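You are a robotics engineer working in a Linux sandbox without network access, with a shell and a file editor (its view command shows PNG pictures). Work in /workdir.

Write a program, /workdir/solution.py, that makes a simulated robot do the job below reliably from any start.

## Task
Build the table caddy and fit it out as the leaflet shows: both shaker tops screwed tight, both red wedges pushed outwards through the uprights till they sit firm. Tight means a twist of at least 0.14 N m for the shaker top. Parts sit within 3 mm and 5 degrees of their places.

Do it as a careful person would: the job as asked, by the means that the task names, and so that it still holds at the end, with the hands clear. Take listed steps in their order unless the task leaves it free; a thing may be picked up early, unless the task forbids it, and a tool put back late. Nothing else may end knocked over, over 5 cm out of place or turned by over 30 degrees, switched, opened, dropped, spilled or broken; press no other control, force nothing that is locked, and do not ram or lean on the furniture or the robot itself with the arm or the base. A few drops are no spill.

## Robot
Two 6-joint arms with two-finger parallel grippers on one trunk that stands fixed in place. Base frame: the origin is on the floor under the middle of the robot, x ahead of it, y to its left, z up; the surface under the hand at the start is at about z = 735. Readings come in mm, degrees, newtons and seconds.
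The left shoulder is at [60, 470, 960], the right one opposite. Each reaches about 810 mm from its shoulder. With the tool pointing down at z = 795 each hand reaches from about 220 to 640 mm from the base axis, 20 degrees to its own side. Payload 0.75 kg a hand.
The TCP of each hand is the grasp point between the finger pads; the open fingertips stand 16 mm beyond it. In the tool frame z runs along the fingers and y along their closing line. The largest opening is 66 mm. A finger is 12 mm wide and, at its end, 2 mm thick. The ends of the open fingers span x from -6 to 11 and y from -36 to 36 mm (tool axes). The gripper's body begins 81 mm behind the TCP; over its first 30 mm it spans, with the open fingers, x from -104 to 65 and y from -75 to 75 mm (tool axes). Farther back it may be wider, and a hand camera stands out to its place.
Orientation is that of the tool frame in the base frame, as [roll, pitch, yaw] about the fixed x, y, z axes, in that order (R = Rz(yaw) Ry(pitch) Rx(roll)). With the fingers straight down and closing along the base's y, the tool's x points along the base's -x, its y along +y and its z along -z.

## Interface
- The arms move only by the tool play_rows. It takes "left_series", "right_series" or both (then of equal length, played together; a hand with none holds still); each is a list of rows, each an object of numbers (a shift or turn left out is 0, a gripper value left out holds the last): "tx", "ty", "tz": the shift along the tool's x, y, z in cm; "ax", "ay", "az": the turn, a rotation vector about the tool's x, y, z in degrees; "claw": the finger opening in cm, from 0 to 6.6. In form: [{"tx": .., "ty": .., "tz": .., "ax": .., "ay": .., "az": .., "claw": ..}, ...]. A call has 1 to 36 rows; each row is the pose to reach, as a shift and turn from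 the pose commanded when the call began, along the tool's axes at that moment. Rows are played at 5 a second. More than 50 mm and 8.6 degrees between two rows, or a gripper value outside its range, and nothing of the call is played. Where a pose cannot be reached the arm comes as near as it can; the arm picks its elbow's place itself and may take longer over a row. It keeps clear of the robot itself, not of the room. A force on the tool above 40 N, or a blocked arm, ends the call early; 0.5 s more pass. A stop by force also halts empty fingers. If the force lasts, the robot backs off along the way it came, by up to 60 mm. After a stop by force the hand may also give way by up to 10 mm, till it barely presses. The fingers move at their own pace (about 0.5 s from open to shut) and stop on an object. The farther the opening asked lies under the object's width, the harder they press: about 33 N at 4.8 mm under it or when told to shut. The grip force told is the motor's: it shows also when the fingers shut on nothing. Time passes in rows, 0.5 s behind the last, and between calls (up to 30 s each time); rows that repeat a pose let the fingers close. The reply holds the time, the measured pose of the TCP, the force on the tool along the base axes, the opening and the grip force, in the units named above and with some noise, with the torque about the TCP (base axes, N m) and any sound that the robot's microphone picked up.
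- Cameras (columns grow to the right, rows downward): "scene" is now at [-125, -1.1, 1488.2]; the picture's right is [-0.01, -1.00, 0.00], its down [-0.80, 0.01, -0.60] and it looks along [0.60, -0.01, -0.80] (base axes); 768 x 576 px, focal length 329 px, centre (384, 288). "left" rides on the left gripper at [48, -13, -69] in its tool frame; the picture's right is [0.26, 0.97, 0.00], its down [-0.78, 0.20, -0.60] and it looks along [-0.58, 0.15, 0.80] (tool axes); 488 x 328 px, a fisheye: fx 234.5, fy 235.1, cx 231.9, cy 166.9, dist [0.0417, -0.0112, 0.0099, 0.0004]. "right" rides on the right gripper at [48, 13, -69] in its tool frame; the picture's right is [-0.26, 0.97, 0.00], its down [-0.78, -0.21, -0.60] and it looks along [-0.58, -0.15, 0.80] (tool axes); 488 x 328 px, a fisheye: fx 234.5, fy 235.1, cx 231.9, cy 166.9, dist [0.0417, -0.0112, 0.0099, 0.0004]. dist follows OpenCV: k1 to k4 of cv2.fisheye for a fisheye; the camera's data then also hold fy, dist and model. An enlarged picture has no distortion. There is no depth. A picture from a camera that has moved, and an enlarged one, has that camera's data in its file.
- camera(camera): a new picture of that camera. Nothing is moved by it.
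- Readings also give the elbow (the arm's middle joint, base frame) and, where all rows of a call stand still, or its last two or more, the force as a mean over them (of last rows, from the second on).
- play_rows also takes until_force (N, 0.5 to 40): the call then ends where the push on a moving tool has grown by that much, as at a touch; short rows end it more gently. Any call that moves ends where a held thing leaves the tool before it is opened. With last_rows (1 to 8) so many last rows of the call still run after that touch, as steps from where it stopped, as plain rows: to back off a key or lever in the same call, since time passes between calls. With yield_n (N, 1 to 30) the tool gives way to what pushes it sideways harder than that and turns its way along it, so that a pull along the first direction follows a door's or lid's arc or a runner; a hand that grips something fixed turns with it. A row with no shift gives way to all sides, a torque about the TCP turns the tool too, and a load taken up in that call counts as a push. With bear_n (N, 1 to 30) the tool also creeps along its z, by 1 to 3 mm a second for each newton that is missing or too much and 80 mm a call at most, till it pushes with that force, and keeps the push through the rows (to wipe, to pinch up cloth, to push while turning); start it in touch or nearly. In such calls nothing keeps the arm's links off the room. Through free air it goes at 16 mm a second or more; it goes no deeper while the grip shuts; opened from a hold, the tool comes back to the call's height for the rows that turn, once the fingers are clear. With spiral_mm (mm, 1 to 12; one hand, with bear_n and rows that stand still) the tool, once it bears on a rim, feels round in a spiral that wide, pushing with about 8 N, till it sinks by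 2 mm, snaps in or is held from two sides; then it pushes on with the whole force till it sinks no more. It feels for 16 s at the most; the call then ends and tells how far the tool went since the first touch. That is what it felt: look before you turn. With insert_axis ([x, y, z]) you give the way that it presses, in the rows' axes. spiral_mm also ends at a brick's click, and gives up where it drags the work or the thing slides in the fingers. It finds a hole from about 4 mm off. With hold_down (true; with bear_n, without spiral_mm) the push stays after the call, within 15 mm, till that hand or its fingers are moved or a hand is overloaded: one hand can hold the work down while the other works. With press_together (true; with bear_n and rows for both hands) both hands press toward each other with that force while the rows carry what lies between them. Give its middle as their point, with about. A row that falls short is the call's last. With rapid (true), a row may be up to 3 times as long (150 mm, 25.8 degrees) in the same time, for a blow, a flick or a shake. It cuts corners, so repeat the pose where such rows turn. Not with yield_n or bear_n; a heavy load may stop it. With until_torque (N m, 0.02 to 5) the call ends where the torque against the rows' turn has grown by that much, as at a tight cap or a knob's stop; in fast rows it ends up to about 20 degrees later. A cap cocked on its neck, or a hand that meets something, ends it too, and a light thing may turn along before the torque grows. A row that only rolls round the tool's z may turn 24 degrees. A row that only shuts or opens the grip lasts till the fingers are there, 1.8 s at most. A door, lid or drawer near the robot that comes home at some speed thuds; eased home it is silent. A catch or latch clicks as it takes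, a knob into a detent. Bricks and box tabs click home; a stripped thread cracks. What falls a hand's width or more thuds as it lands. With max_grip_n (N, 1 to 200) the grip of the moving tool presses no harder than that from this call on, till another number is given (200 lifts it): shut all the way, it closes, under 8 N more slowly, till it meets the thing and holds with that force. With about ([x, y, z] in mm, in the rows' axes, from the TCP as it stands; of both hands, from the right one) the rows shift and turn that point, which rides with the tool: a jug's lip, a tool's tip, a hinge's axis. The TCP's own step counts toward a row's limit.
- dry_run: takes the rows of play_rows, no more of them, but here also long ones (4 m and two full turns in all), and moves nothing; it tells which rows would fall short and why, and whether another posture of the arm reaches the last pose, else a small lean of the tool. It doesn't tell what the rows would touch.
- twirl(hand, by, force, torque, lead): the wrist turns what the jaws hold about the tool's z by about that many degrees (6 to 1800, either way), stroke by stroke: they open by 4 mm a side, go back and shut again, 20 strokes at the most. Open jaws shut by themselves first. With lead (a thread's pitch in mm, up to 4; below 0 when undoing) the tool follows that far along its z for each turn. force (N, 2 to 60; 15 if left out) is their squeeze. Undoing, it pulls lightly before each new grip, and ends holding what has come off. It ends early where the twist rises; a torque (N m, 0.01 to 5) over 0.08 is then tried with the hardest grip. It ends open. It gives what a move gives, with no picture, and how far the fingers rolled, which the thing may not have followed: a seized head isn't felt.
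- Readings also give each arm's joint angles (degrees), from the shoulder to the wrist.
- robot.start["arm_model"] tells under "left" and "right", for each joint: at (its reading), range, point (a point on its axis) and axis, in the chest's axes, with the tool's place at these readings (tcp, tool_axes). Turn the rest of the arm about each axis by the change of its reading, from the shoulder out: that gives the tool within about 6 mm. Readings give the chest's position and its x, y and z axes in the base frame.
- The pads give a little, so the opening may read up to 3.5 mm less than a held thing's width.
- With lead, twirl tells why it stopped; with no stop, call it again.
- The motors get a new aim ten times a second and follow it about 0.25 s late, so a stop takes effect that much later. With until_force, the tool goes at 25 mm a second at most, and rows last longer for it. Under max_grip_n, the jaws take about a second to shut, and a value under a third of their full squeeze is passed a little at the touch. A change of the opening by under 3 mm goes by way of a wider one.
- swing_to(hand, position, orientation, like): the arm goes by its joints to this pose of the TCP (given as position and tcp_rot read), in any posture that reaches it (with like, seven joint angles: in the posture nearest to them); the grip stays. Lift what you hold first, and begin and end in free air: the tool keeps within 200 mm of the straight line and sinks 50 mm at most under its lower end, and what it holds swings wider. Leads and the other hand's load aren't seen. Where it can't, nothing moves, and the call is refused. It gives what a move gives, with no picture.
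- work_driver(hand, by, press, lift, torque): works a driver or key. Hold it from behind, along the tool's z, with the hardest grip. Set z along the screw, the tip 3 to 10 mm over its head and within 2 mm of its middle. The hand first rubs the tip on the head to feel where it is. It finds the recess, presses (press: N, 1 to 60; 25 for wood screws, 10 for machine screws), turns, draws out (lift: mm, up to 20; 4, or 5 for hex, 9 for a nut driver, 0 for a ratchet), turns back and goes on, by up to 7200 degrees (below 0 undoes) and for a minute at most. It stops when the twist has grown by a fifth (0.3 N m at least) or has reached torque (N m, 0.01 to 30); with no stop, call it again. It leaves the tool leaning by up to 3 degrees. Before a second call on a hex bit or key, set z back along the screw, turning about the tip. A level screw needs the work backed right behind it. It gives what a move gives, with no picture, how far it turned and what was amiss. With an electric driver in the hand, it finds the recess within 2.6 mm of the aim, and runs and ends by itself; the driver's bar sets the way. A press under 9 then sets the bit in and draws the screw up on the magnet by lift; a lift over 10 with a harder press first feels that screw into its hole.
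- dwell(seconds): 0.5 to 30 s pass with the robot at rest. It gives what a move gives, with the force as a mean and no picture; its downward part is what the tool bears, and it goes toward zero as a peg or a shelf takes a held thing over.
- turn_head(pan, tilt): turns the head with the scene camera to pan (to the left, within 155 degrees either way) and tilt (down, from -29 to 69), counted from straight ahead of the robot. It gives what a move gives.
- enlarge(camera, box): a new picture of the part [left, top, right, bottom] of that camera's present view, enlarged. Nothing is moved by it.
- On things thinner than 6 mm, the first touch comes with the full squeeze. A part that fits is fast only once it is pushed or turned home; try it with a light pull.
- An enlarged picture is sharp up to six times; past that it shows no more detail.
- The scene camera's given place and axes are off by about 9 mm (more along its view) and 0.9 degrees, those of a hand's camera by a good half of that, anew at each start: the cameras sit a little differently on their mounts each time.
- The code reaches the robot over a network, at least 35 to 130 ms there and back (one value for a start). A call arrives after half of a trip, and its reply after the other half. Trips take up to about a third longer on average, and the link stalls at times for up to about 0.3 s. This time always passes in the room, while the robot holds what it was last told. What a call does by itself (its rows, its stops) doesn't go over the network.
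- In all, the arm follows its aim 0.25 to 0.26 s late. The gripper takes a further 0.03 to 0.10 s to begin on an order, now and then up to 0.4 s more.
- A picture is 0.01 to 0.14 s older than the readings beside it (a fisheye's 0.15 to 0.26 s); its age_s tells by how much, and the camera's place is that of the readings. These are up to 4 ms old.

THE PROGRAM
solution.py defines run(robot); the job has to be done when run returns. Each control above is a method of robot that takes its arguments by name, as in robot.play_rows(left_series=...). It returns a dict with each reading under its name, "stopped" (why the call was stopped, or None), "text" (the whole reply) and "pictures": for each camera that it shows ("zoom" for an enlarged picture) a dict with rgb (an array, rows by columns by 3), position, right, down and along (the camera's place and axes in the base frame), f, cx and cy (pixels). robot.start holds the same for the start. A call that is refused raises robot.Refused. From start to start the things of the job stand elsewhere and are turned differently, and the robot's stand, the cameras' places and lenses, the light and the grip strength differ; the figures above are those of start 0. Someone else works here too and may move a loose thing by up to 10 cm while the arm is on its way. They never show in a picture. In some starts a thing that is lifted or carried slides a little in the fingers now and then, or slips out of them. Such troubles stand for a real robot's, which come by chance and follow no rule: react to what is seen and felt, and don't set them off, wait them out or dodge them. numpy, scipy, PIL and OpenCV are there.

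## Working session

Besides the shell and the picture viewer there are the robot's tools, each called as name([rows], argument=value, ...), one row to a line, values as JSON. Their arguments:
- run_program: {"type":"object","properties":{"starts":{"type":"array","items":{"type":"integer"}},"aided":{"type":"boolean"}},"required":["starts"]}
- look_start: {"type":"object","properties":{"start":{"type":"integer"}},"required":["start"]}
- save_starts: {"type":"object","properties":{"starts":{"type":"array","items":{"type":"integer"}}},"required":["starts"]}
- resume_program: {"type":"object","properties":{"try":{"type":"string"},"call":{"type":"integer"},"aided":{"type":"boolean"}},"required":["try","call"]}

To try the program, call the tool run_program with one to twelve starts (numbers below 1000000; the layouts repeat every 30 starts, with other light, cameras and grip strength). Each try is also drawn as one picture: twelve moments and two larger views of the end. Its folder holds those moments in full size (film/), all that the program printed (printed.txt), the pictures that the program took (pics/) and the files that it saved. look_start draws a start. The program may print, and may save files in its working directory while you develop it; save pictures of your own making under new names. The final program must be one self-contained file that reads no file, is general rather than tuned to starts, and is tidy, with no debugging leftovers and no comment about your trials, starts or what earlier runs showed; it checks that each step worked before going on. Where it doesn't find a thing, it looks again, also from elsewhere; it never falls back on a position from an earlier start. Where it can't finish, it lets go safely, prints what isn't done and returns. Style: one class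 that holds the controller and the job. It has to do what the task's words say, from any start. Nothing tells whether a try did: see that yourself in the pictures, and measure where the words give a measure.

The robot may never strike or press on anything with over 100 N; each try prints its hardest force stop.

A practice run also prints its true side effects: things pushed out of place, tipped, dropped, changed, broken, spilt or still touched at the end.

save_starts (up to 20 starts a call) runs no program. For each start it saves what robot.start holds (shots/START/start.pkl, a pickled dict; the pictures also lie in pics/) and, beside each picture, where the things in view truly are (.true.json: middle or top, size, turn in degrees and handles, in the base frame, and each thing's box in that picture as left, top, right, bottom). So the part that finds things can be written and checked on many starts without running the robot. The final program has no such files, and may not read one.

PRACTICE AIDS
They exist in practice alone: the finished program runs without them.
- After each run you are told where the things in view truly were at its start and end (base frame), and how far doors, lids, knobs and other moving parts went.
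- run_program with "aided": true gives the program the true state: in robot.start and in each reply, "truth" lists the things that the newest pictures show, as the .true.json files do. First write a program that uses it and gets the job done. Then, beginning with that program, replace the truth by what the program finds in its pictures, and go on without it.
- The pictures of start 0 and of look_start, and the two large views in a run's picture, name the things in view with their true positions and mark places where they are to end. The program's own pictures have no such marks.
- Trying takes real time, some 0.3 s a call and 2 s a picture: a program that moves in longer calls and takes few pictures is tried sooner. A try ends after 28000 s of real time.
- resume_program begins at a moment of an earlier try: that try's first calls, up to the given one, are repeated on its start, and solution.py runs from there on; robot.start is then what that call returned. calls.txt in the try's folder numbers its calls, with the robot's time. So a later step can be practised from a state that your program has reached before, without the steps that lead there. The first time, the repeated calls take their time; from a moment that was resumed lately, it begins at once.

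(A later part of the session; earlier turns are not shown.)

```bash
cd /workdir && ls && wc -l src/*.py && cat src/j_job.py
```

```text
build.py
dev
mont.py
pics
runs
shots
show.sh
solution.py
src
start0
tab.py
tab.txt
   103 src/a_geom.py
   220 src/b_shapes.py
   294 src/c_vision.py
   204 src/d_arm.py
   102 src/e_parts.py
   123 src/f_find.py
   282 src/g_control.py
   364 src/h_see.py
   193 src/i_handle.py
   453 src/j_job.py
     4 src/z_run.py
  2342 total

    # ------------------------------------------------------------ the base

    def way_to(self, station):
        """The way along which the base best slides there, clear of all that has to stay, if there is one."""
        stay = self.fixtures + [(thing.kind.shape, thing.pose) for thing in self.things if thing.kind in (PLATE, RACK)]
        if clearance(carried(station[None], BASE.beads), stay).min() < 14:
            return None
        ways = []
        for start, late, bow in itertools.product(self.base.pose @ BASE.turns, (1, 2.5, 0.4), (0, 30, -30, 60, -60)):
            twist = twist_between(start, station)
            way = np.array([shift(0, bow * np.sin(np.pi * share), 0)
                            @ twisted(start, twist * share ** np.repeat([max(1 / late, 1), max(late, 1)], 3))
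                            for share in np.linspace(0, 1, 9)])
            room = clearance(carried(way, BASE.beads), stay, 26).min(1)
            if room.min() > min(10, room[0] - 1):
                ways.append((gap(start, station)[1] / 10 + abs(bow) / 20 + (late != 1) - room.mean(), way))
        return min(ways, key=lambda pair: pair[0])[1] if ways else None

    def workable(self, station, margin):
        """Whether the arms can bring the plate and tighten the tops on a base that is so near that station."""
        (plate,), nearer, farther = self.all_of(PLATE), shift(-margin * X) @ station, shift(-margin * Y) @ station
        uprights = [(UPRIGHT.shape, farther @ step.seat) for step in STEPS[:2]]
        if not self.best_plan(plate, self.options(plate, plate.pose, bodies=self.fixtures), farther,
                              self.seat_options(plate, STEPS[2], farther, self.fixtures + uprights)):
            return False
        for step in [step for step in STEPS if step.kind is SHAKER]:
            others = [(other.kind.shape, nearer @ other.seat) for other in STEPS
                      if other.kind not in (BAR, WEDGE) and norm(other.seat[:2, 3] - step.seat[:2, 3]) > 1]
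            if not self.pair_of_holds(nearer @ step.seat, self.fixtures + others, (margin + 7) / 3):
                return False
        return True

    def choose_station(self):
        """A way for the base to where the arms best reach its seats, with the round holes to the robot."""
        left, right = (apply(calibrated_frames(hand, arm.unknowns)[1], shoulder(hand)) for hand, arm in self.arms.items())
        chest = planar([*(left + right)[:2] / 2, TABLE, np.arctan2(right[0] - left[0], left[1] - right[1])])
        states = np.array(list(itertools.product(range(335, 410, 9), range(-200, 200, 10), [0], np.radians(range(-100, -65, 10)))))
        stations, costs = chest @ planar(states), ((states[:, 0] - 370) / 25) ** 2
        for step in STEPS:
            beyond = stretch((stations @ step.seat @ step.kind.grasps.holds[0])[:, :3] @ [*FINGERTIP, 1])
            own = int(step.kind not in (PLATE, HOLDER))
            costs += (np.minimum(beyond[own], beyond[1 - own] + 120) / 60) ** 2 * (4 if step.kind is PLATE else 1)
        stations = stations[np.argsort(costs)]
        for station in stations[self.on_table(carried(stations, BASE.beads)[..., :3], 4).all(1)]:
            way = self.way_to(station)
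            if way is not None and self.workable(station, 8):
                return way
        return None

    def shift_plate(self):
        """Moves the plate to the left as far as its battens bear it, to make room for the base."""
        plate, = self.all_of(PLATE)
        place = next(place for shape, place in self.fixtures if shape is BATTENS) @ shift(-28, 0, 0)
        plan = self.best_plan(plate, self.options(plate, plate.pose), place, self.options(plate, place))
        if plan is None or alike(PLATE, plate.pose, place, 4, 3):
            raise RuntimeError("there is no place to build the caddy")
        self.pick(plate, plan)
        self.set_down(plan.arm, place)

    def hinders(self, thing):
        """Whether a part that can be grasped now is in the caddy's way, or would be hemmed in when its turn comes."""
        room = clearance(carried(thing.pose[None], thing.kind.beads), self.reserved, 200).min()
        cost = self.options(thing, thing.pose).min() if room < 200 else np.inf
        built = list(itertools.takewhile(lambda body: body[0] is not thing.kind.shape, self.reserved))
        return np.isfinite(cost) and (room < 18 or self.options(thing, thing.pose, bodies=self.bodies(thing) + built).min() > cost + 5)

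    def make_room(self, way):
        """Keeps free the base's way and the caddy's place at its end."""
        self.station = way[-1]
        self.reserved = [(BASE.shape, place) for place in way] + [(step.kind.shape, way[-1] @ step.seat) for step in STEPS]
        for _ in range(10):
            hindering = [thing for thing in self.movable() if foot_of(thing) < TABLE + 8 and self.hinders(thing)]
            if not hindering:
                return
            self.clear_away(min(hindering, key=lambda thing: self.options(thing, thing.pose).min()))
            self.review()

    def drag(self, way):
        """Slides the base along the way as far as one grasp can take it, best by the end that has farther to go."""
        costs = np.cumsum([self.options(self.base, place, 0) for place in way], 0)
        tools = way[:, None, None] @ BASE.turns @ BASE.grasps.holds[:, None]
        joints = np.stack([self.solve(arm, tools) for arm in self.arms.values()], 1)
        costs[1:][np.maximum.accumulate(np.abs(np.diff(joints, axis=0)).max(-1)) > 1] = np.inf
        count = np.isfinite(costs).any((1, 2, 3)).sum()
        if count < 2:
            raise RuntimeError("the base can't be grasped")
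        costs = costs[count - 1] / count - norm((tools[count - 1] - tools[0])[..., :3, 3]) / 4
        side, which, twin = np.unravel_index(costs.argmin(), costs.shape)
        plan = self.new_plan(self.base, side, BASE.grasps, which, twin)
        arm = plan.arm
        self.take_hold(self.base, plan)
        path = self.solve(arm, way[:count] @ plan.turn @ inverse(arm.grip))
        self.drive(arm, self.paced(arm, path, 8), free=False)
        # The soft arm trails the dragged base: make up for that, then take the strain off.
        self.drive(arm, np.linspace(path[-1], 2 * path[-1] - arm.joints, 4), free=False)
        self.drive(arm, [arm.joints], free=False)
        self.release(arm)
        if not self.sight(self.base, arm, 8):
            raise RuntimeError("the base did not follow")

    def place_base(self):
        """Draws the base to where the arms can build on it."""
        self.review()
        for thing in list(self.missing):
            if not self.find(thing, self.overview()) and thing.kind in (BASE, PLATE, HOLDER, BAR):
                raise RuntimeError(f"the {thing.kind.name} is not to be found")
        while (way := self.choose_station()) is None:
            self.shift_plate()
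        self.make_room(way)
        for _ in range(6):
            misses = [norm(self.base.pose[:3, 3] - place[:3, 3]) + 2.5 * misfit(BASE, self.base.pose, place)[1] for place in way]
            here = min(np.argmin(misses), len(way) - 2)
            self.base.pose = nearest_turn(BASE, self.base.pose, way[here])
            if misses[-1] < 5 or misses[-1] < 20 and self.workable(self.base.pose, 2):
                self.base_near = True
                return
            self.drag(np.array([self.base.pose, *way[here + 1:]]))
        raise RuntimeError("the base could not be drawn near")

    # ------------------------------------------------------------ building

    def occupant(self, step):
        return next((thing for thing in self.things if thing.step is step), None)

    def guides(self, step):
        """The built-in parts into or onto which that step's part goes."""
        things = [thing for thing in self.all_of(step.guide) if thing.seat is not None]
        return [thing for thing in things if thing.seat[0, 3] * step.seat[0, 3] >= 0]

    def in_line(self, step, seat, distance):
        """The pose so far before the seat that is in line with the guides as they were measured."""
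        goal, guides = self.base.pose @ seat @ shift(distance * step.way), self.guides(step)
        if not guides or step.guide is PLATE and distance < 5:
            return goal
        points = apply(goal, [guide.seat[0, 3] * (len(guides) - 1) * seat[0, :3] for guide in guides])
        moves = np.array([apply(guide.pose @ inverse(self.base.pose @ guide.seat), point) - point
                          for guide, point in zip(guides, points)]) * [1, 1, 0]
        spin = np.cross(points[-1] - points[0], moves[-1] - moves[0]) / (2 * POST) ** 2
        return twisted(goal, np.r_[moves.mean(0), spin])

    def short_of(self, thing, step):
        """How far a part is before its seat, and how far beside the way to it."""
        offset = local(self.base.pose @ step.seat, thing.pose[:3, 3])
        distance = offset @ unit(step.way)
        return distance, norm(offset - distance * unit(step.way))

    def entered(self, thing, step):
        distance, aside = self.short_of(thing, step)
        return (-12 < distance < max(step.entries[0] - 12, step.entries[0] / 2 + 1) and aside < 9
                and misfit(thing.kind, thing.pose, self.base.pose @ step.seat)[1] < 20)

    def fit_in(self, arm, step, seat):
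        """Threads the load past each of its entries and on to its seat."""
        thing, way = arm.load, -unit((self.base.pose @ seat)[:3, :3] @ step.way)

        def tool_at(distance):
            return self.in_line(step, seat, distance) @ inverse(arm.grip)

        def past(entry):
            return self.short_of(thing, step)[0] < max(entry - 4, step.stop + 5)

        for entry in step.entries:
            if entry != step.entries[0] and not past(entry + 12):
                self.ease(arm, tool_at(entry + 5), way)
            for _ in itertools.takewhile(lambda _: not past(entry), range(4)):
                self.settle(arm, tool_at(entry + 6), arm.grip[:3, 3], 1.5)
                self.sight_load(arm)
                self.settle(arm, tool_at(entry + 3), arm.grip[:3, 3])
                self.ease(arm, tool_at(max(entry - 9, step.stop)), way)
                self.sight_load(arm)
            if not past(entry):
                raise RuntimeError(f"the {step.name} does not go in")
        for _ in itertools.takewhile(lambda _: not past(0), range(3)):
            if step.guide is PLATE:
                self.ease(arm, tool_at(4), way)
                self.sight_load(arm)
                self.settle(arm, tool_at(2), arm.grip[:3, 3])
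            self.ease(arm, tool_at(step.stop), way)
            self.sight_load(arm)
        if not self.entered(thing, step):
            raise RuntimeError(f"the {step.name} does not go in")

    def choose(self, step):
        """A part for the step and how to grasp it; if need be, one is first laid out anew."""
        things, seat = [thing for thing in self.all_of(step.kind) if thing.step is None], self.base.pose @ step.seat
        sets = self.seat_options(things[0], step, self.base.pose)
        for _ in range(4):
            picks = [self.options(thing, thing.pose) for thing in things]
            plans = [(thing, self.best_plan(thing, pick, seat, sets)) for thing, pick in zip(things, picks)]
            if any(plan for _, plan in plans):
                return min([pair for pair in plans if pair[1]], key=lambda pair: pair[1].cost)
            self.set_aside(things[np.argmin([pick.min() for pick in picks])], sets)
        raise RuntimeError(f"no grasp brings the {step.name} to its place")

    def enrol(self, thing, step):
        """Counts a part as built in if it sits well; a wedge need only have entered."""
        slack = 0.3 * self.tries[step.name]
        seat = self.base.pose @ step.seat
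        if (self.entered(thing, step) and self.short_of(thing, step)[1] < 3 + slack and lean(thing.pose) < 6
                if step.kind in (TOP, WEDGE) else alike(thing.kind, thing.pose, seat, 2.1 + slack, 3.3 + slack)):
            thing.step, thing.seat = step, inverse(self.base.pose) @ nearest_turn(thing.kind, seat, thing.pose)
        return thing.step is step

    def install(self, step):
        """Puts in the step's part, or sets right one that has got stuck or sits askew."""
        self.review()
        self.make_room([self.base.pose])
        if all(thing.step for thing in self.all_of(step.kind)):
            if not self.find(next(thing for thing in self.missing if thing.kind is step.kind), self.overview()):
                raise RuntimeError(f"the {step.name} is not to be found")
        thing = next((thing for thing in self.all_of(step.kind) if thing.step is None and self.entered(thing, step)), None)
        if thing is None:
            thing, plan = self.choose(step)
            seat = inverse(self.base.pose) @ plan.place
            self.pick(thing, plan)
            self.travel(plan.arm, shift(0, 0, LIFT - 6) @ self.in_line(step, seat, step.entries[0] + 6) @ inverse(plan.arm.grip))
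        elif self.sight(thing) and self.enrol(thing, step):
            return
        else:
            picks = self.options(thing, thing.pose, 5)
            plan = self.best_plan(thing, picks, thing.pose, picks + self.options(
                thing, nearest_turn(thing.kind, self.base.pose @ step.seat, thing.pose), 5))
            if plan is None:
                raise RuntimeError(f"the {step.name} sits askew and can't be grasped")
            self.take_hold(thing, plan)
            seat = nearest_turn(thing.kind, step.seat, inverse(self.base.pose) @ thing.pose)
        self.sight_load(plan.arm)
        self.fit_in(plan.arm, step, seat)
        self.release(plan.arm)
        if not (self.sight(thing, plan.arm, 2) and self.enrol(thing, step)):
            raise RuntimeError(f"the {step.name} does not sit right")

    # ------------------------------------------------------------ screwing

    def holds_round(self, arm, point, tilts, sweep, obstacles, least=5):
        """Tool poses at that point of a round part from which the hand can sweep so many steps of 5 degrees."""
        tools = (shift(point) @ np.array([turn(Z, angle) for angle in range(0, 360, 5)])
                 @ np.array([DOWN @ turn(Y, tilt) @ shift(-FINGERTIP) for tilt in tilts])[:, None])
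        joints = self.solve(arm, np.array([tools, tools @ shift(0, 0, -TOP.stand_off)]))
        good = (leeway(joints).min(0) > 0) & (np.abs(joints[0] - joints[1]).max(-1) < 0.8)
        room = np.where(good, 5 + leeway(joints[0]), -99)
        for postures in joints[:, good]:
            fingers, rest = (clearance(beads, obstacles, 20).min(1) for beads in self.arm_beads(arm, postures, SCREW_OPENING))
            room[good] = np.min([room[good], fingers + 4, rest, trunk_room(arm.hand, postures) + 1], 0)
        room = np.min([np.roll(room, k, 1) for k in range(sweep + 1)], 0)
        room[np.abs(joints[0] - np.roll(joints[0], sweep, 1)).max(-1) > 0.15 * sweep + 0.1] = -99
        rows, columns = np.nonzero(room > least)
        beads = [part for k in {0, sweep} for fingers, rest in [self.arm_beads(arm, joints[0][rows, columns - k], SCREW_OPENING)]
                 for part in (fingers[:, np.tile(FINGER_BEADS[:, 2] < -5, 2)], rest)]
        return Record(arm=arm, tools=tools[rows, columns], beads=np.concatenate(beads, 1),
                      merits=np.minimum(room[rows, columns], 13) - np.abs(tilts)[rows] / (12 if sweep else 40))

    def pair_of_holds(self, shaker, obstacles, least):
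        """(arm, tool pose) for a hand on a shaker at that pose and for one on its top, with at least so much room."""
        best, obstacles = (-np.inf, None), obstacles + [(BENCH.shape, self.table.pose)]
        for holder, turner in itertools.permutations(self.arms.values()):
            holds = self.holds_round(holder, shaker[:3, 3] + 53 * Z, [-70, -65, -60, -55, 50, 55, 60, 65, 70], 0,
                                     obstacles, least)
            turns = self.holds_round(turner, shaker[:3, 3] + (TOP_HOME + 12) * Z, [-40, -30, -20, 20, 30], 4,
                                     obstacles, least)
            flat = turns.beads.reshape(-1, 4)
            for tool, beads, merit in zip(holds.tools, holds.beads, holds.merits) if len(flat) else ():
                gaps = (cdist(flat[:, :3], beads[:, :3]) - flat[:, 3:] - beads[:, 3]).reshape(len(turns.tools), -1).min(1)
                merits = np.where(gaps > 6 + 1.6 * least, np.minimum(gaps, 18) + turns.merits + merit, -np.inf)
                if merits.max() > best[0]:
                    best = merits.max(), [(holder, tool), (turner, turns.tools[merits.argmax()])]
        return best[1]

    def clasp(self, thing, arm, tool):
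        """Grasps a shaker or its top with the tool turned so, and returns the hold on its upright axis."""
        hold = shift(-thing.pose[:3, 3]) @ tool
        self.travel(arm, tool @ shift(0, 0, -TOP.stand_off), SCREW_OPENING)
        if not self.sight(thing, arm, 1):
            raise RuntimeError(f"the {thing.kind.name} is not where it was")
        arm.plan = Record(opening=SCREW_OPENING, width=42, stand_off=TOP.stand_off)
        self.settle(arm, shift(thing.pose[:3, 3]) @ hold @ shift(0, 0, -19))
        self.settle(arm, shift(thing.pose[:3, 3]) @ hold)
        self.shut(arm)
        return hold

    def top_height(self, top, shaker, arm=None):
        """Measures how high a top is on its shaker."""
        if not self.sight(top, arm, 2):
            raise RuntimeError("the shaker top has come off")
        height = top.pose[2, 3] - shaker.pose[2, 3]
        top.seat[2, 3] = shaker.seat[2, 3] + height
        return height

    def run_down(self, top, shaker, height):
        """Screws a top down with one hand; pressing on it keeps the shaker from turning along."""
        obstacles = self.bodies(top, shaker) + [(BENCH.shape, self.table.pose)]
        holds = max((self.holds_round(arm, shaker.pose[:3, 3] + (TOP_HOME + 14) * Z, range(-30, 31, 10), STROKE // 5, obstacles)
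                     for arm in self.arms.values()), key=lambda holds: holds.merits.max(initial=-99))
        if not len(holds.tools):
            raise RuntimeError("no hand can turn the shaker top")
        arm = holds.arm
        self.park(self.other(arm))
        hold = self.clasp(top, arm, pose(holds.tools[holds.merits.argmax()], top.pose[:3, 3] + 12 * Z) @ shift(-FINGERTIP))
        angles = np.r_[0, 0, np.linspace(0, STROKE, 12), STROKE, STROKE]
        for stroke in range(int((height - TOP_HOME) / PITCH * 360 / STROKE) + 3):
            heights = np.maximum(height + 0.7 - (stroke * STROKE + angles) * PITCH / 360, TOP_HOME + 0.4)
            path = self.solve(arm, np.array([shift(shaker.pose[:3, 3] + z * Z) @ turn(Z, -angle) @ hold
                                             for z, angle in zip(heights, angles)]))
            if stroke:
                self.regrip(arm, path[2:-2])
            self.drive(arm, path, free=False, forces=np.outer([6, 12] + [16] * 12 + [9, 3], -Z))
        self.release(arm)
        top.pose = pose(top.pose, shaker.pose[:3, 3] + (TOP_HOME + 0.5) * Z)
        return self.top_height(top, shaker, arm)

    def regrip(self, arm, path):
        """Opens, goes back to the start of the stroke and shuts again."""
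        self.set_opening(arm, SCREW_OPENING)
        self.drive(arm, path[::-1])
        self.settle(arm, self.tool(arm, path[0]), within=1.2)
        self.shut(arm)

    def tighten(self, top, shaker):
        """Holds the shaker with one hand and turns the top with the other till it is tight in two strokes running."""
        pair = next(filter(None, (self.pair_of_holds(shaker.pose, self.bodies(top, shaker), least) for least in (5, 3, 1))), None)
        if not pair:
            raise RuntimeError("the hands can't hold the shaker and its top at once")
        (holder, tool), (turner, other_tool) = pair
        other_hold = shift(-shaker.pose[:3, 3] - TOP_HOME * Z) @ other_tool
        self.park(turner)
        self.clasp(shaker, holder, tool)
        hold = self.clasp(top, turner, shift(top.pose[:3, 3]) @ other_hold)
        path = self.solve(turner, shift(top.pose[:3, 3]) @ np.array([turn(Z, -angle) for angle in range(0, 21, 2)]) @ hold)
        tight, twists = [], []
        while len(tight) < 8 and tight[-2:] != [True, True]:
            if twists:
                self.regrip(turner, path[:len(twists) + 1:2])
            twists = []
            for joints in itertools.takewhile(lambda _: max(twists, default=0) < FULL_TWIST, path[1:]):
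                self.drive(turner, [joints], free=False)
                twists.append((self.reply[f"{turner.hand}_ft_torque"][2] - self.reply[f"{holder.hand}_ft_torque"][2]) / 2)
            tight.append(twists[-1] >= FULL_TWIST or np.sort(twists)[-3] > TIGHT_TWIST)
        self.release(turner)
        self.park(turner)
        self.release(holder)
        return self.top_height(top, shaker, holder) < TOP_HOME + 1.5 and all(tight[-2:])

    def screw(self, step):
        top, (shaker,) = self.occupant(step), self.guides(step)
        height = top.pose[2, 3] - shaker.pose[2, 3]
        for _ in range(3):
            height = self.run_down(top, shaker, height)
            if height < TOP_HOME + 1.2:
                top.fast = self.tighten(top, shaker)
                return

    # ------------------------------------------------------------ wedging

    def drive_wedge(self, step):
        """Squeezes the wedge's head towards the upright, a millimetre at a time, till the grip meets resistance."""
        wedge = self.occupant(step)
        seated = new_thing(WEDGE, self.in_line(step, step.seat, 0))
        costs = self.options(wedge, seated.pose, 0, grasps=SQUEEZES)
        plan = self.best_plan(wedge, costs, seated.pose, costs, SQUEEZES)
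        if plan is None:
            raise RuntimeError(f"no hand can push the {step.name} home")
        arm = plan.arm
        self.park(self.other(arm))
        self.travel(arm, seated.pose @ plan.hold @ shift(0, 0, -plan.stand_off), plan.opening)
        if not self.sight(wedge, arm, 2):
            raise RuntimeError(f"the {step.name} is not where it was")
        arm.plan, goal = plan, self.in_line(step, step.seat, 0) @ plan.hold
        short = max(self.short_of(wedge, step)[0], 0)
        wide = self.in_line(step, step.seat, short / 2) @ plan.hold
        self.settle(arm, wide @ shift(0, 0, -15))
        self.settle(arm, wide)
        self.glide(arm, goal, opening=plan.width + 8, free=False)
        for opening in plan.width + np.array([3, 1, 0, -1, -2, -3, -4]):
            self.set_opening(arm, opening)
            if opening < plan.width and self.reply[f"{arm.hand}_grasp_force"] > FIRM:
                break
        firm = self.reply[f"{arm.hand}_grasp_force"] > FIRM
        self.release(arm)
        wedge.fast = self.sight(wedge, arm, 2) and self.short_of(wedge, step)[0] < (1 if firm else -2)

    # ------------------------------------------------------------ the whole job

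    def check_caddy(self):
        """Looks the caddy over with the arms away; what has left its seat counts as not built in."""
        if not (self.sight(self.base) or self.sight(self.base, mm=25)):
            raise RuntimeError("the caddy is not where it was")
        for thing in [thing for thing in self.things if thing.seat is not None]:
            if not self.sight(thing, mm=1.5):
                self.lose(thing)
            elif not alike(thing.kind, thing.pose, self.base.pose @ thing.seat, 5, 6):
                thing.step, thing.seat, thing.fast = None, None, False

    def inspect(self):
        self.park(*self.arms.values())
        self.check_caddy()
        self.inspected = all(self.occupant(step) for step in STEPS)

    def duties(self):
        """What is still to do, in the leaflet's order, as (words, action) pairs."""
        if not self.surveyed:
            yield "finding the parts", self.survey
        for arm in self.arms.values():
            if len(arm.fixes) < FIXES:
                yield f"calibrating the {arm.hand} arm", partial(self.calibrate, arm)
        if not self.base_near:
            yield "drawing the base near", self.place_base
        for step in STEPS:
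            thing = self.occupant(step)
            if thing is None:
                yield step.name, partial(self.install, step)
            if step.kind in (TOP, WEDGE) and not (thing and thing.fast):
                yield f"fastening the {step.name}", partial(self.screw if step.kind is TOP else self.drive_wedge, step)
        if not self.inspected:
            yield "checking the caddy", self.inspect

    def let_go(self, arm, here):
        """Leaves the load where the caddy bears it, else where it came from or on what is under it here, and draws back."""
        if arm.load is not None and arm.width < arm.plan.width / 2:
            arm.load = None
        thing = arm.load
        if thing not in (None, self.base) and not any(self.entered(thing, step) for step in STEPS if step.kind is thing.kind):
            if not here:
                return self.set_down(arm, arm.plan.origin, anyhow=True)
            with suppress(*self.troubles):
                self.ease(arm, shift(0, 0, TABLE - foot_of(thing)) @ self.tool(arm), -Z)
        if arm.plan is not None:
            self.release(arm)

    def recover(self):
        """Frees and parks the hands after a trouble, and sees what has become of the caddy."""
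        arms = sorted(self.arms.values(), key=lambda arm: -self.tool(arm)[2, 3])
        for attempt, arm in itertools.product(range(4), arms):
            with suppress(*self.troubles):
                self.let_go(arm, attempt > 1)
                self.park(arm)
        if self.base_near:
            with suppress(*self.troubles):
                self.check_caddy()

    def work(self):
        while duty := next(self.duties(), None):
            words, action = duty
            self.tries[words] += 1
            if self.tries[words] > PATIENCE:
                break
            try:
                action()
            except self.troubles as trouble:
                print(f"{words}: {trouble}")
                self.recover()
        left = [words for words, _ in self.duties()]
        print(f"Not done: {', '.join(left)}." if left else "The caddy is built and fitted out.")
```

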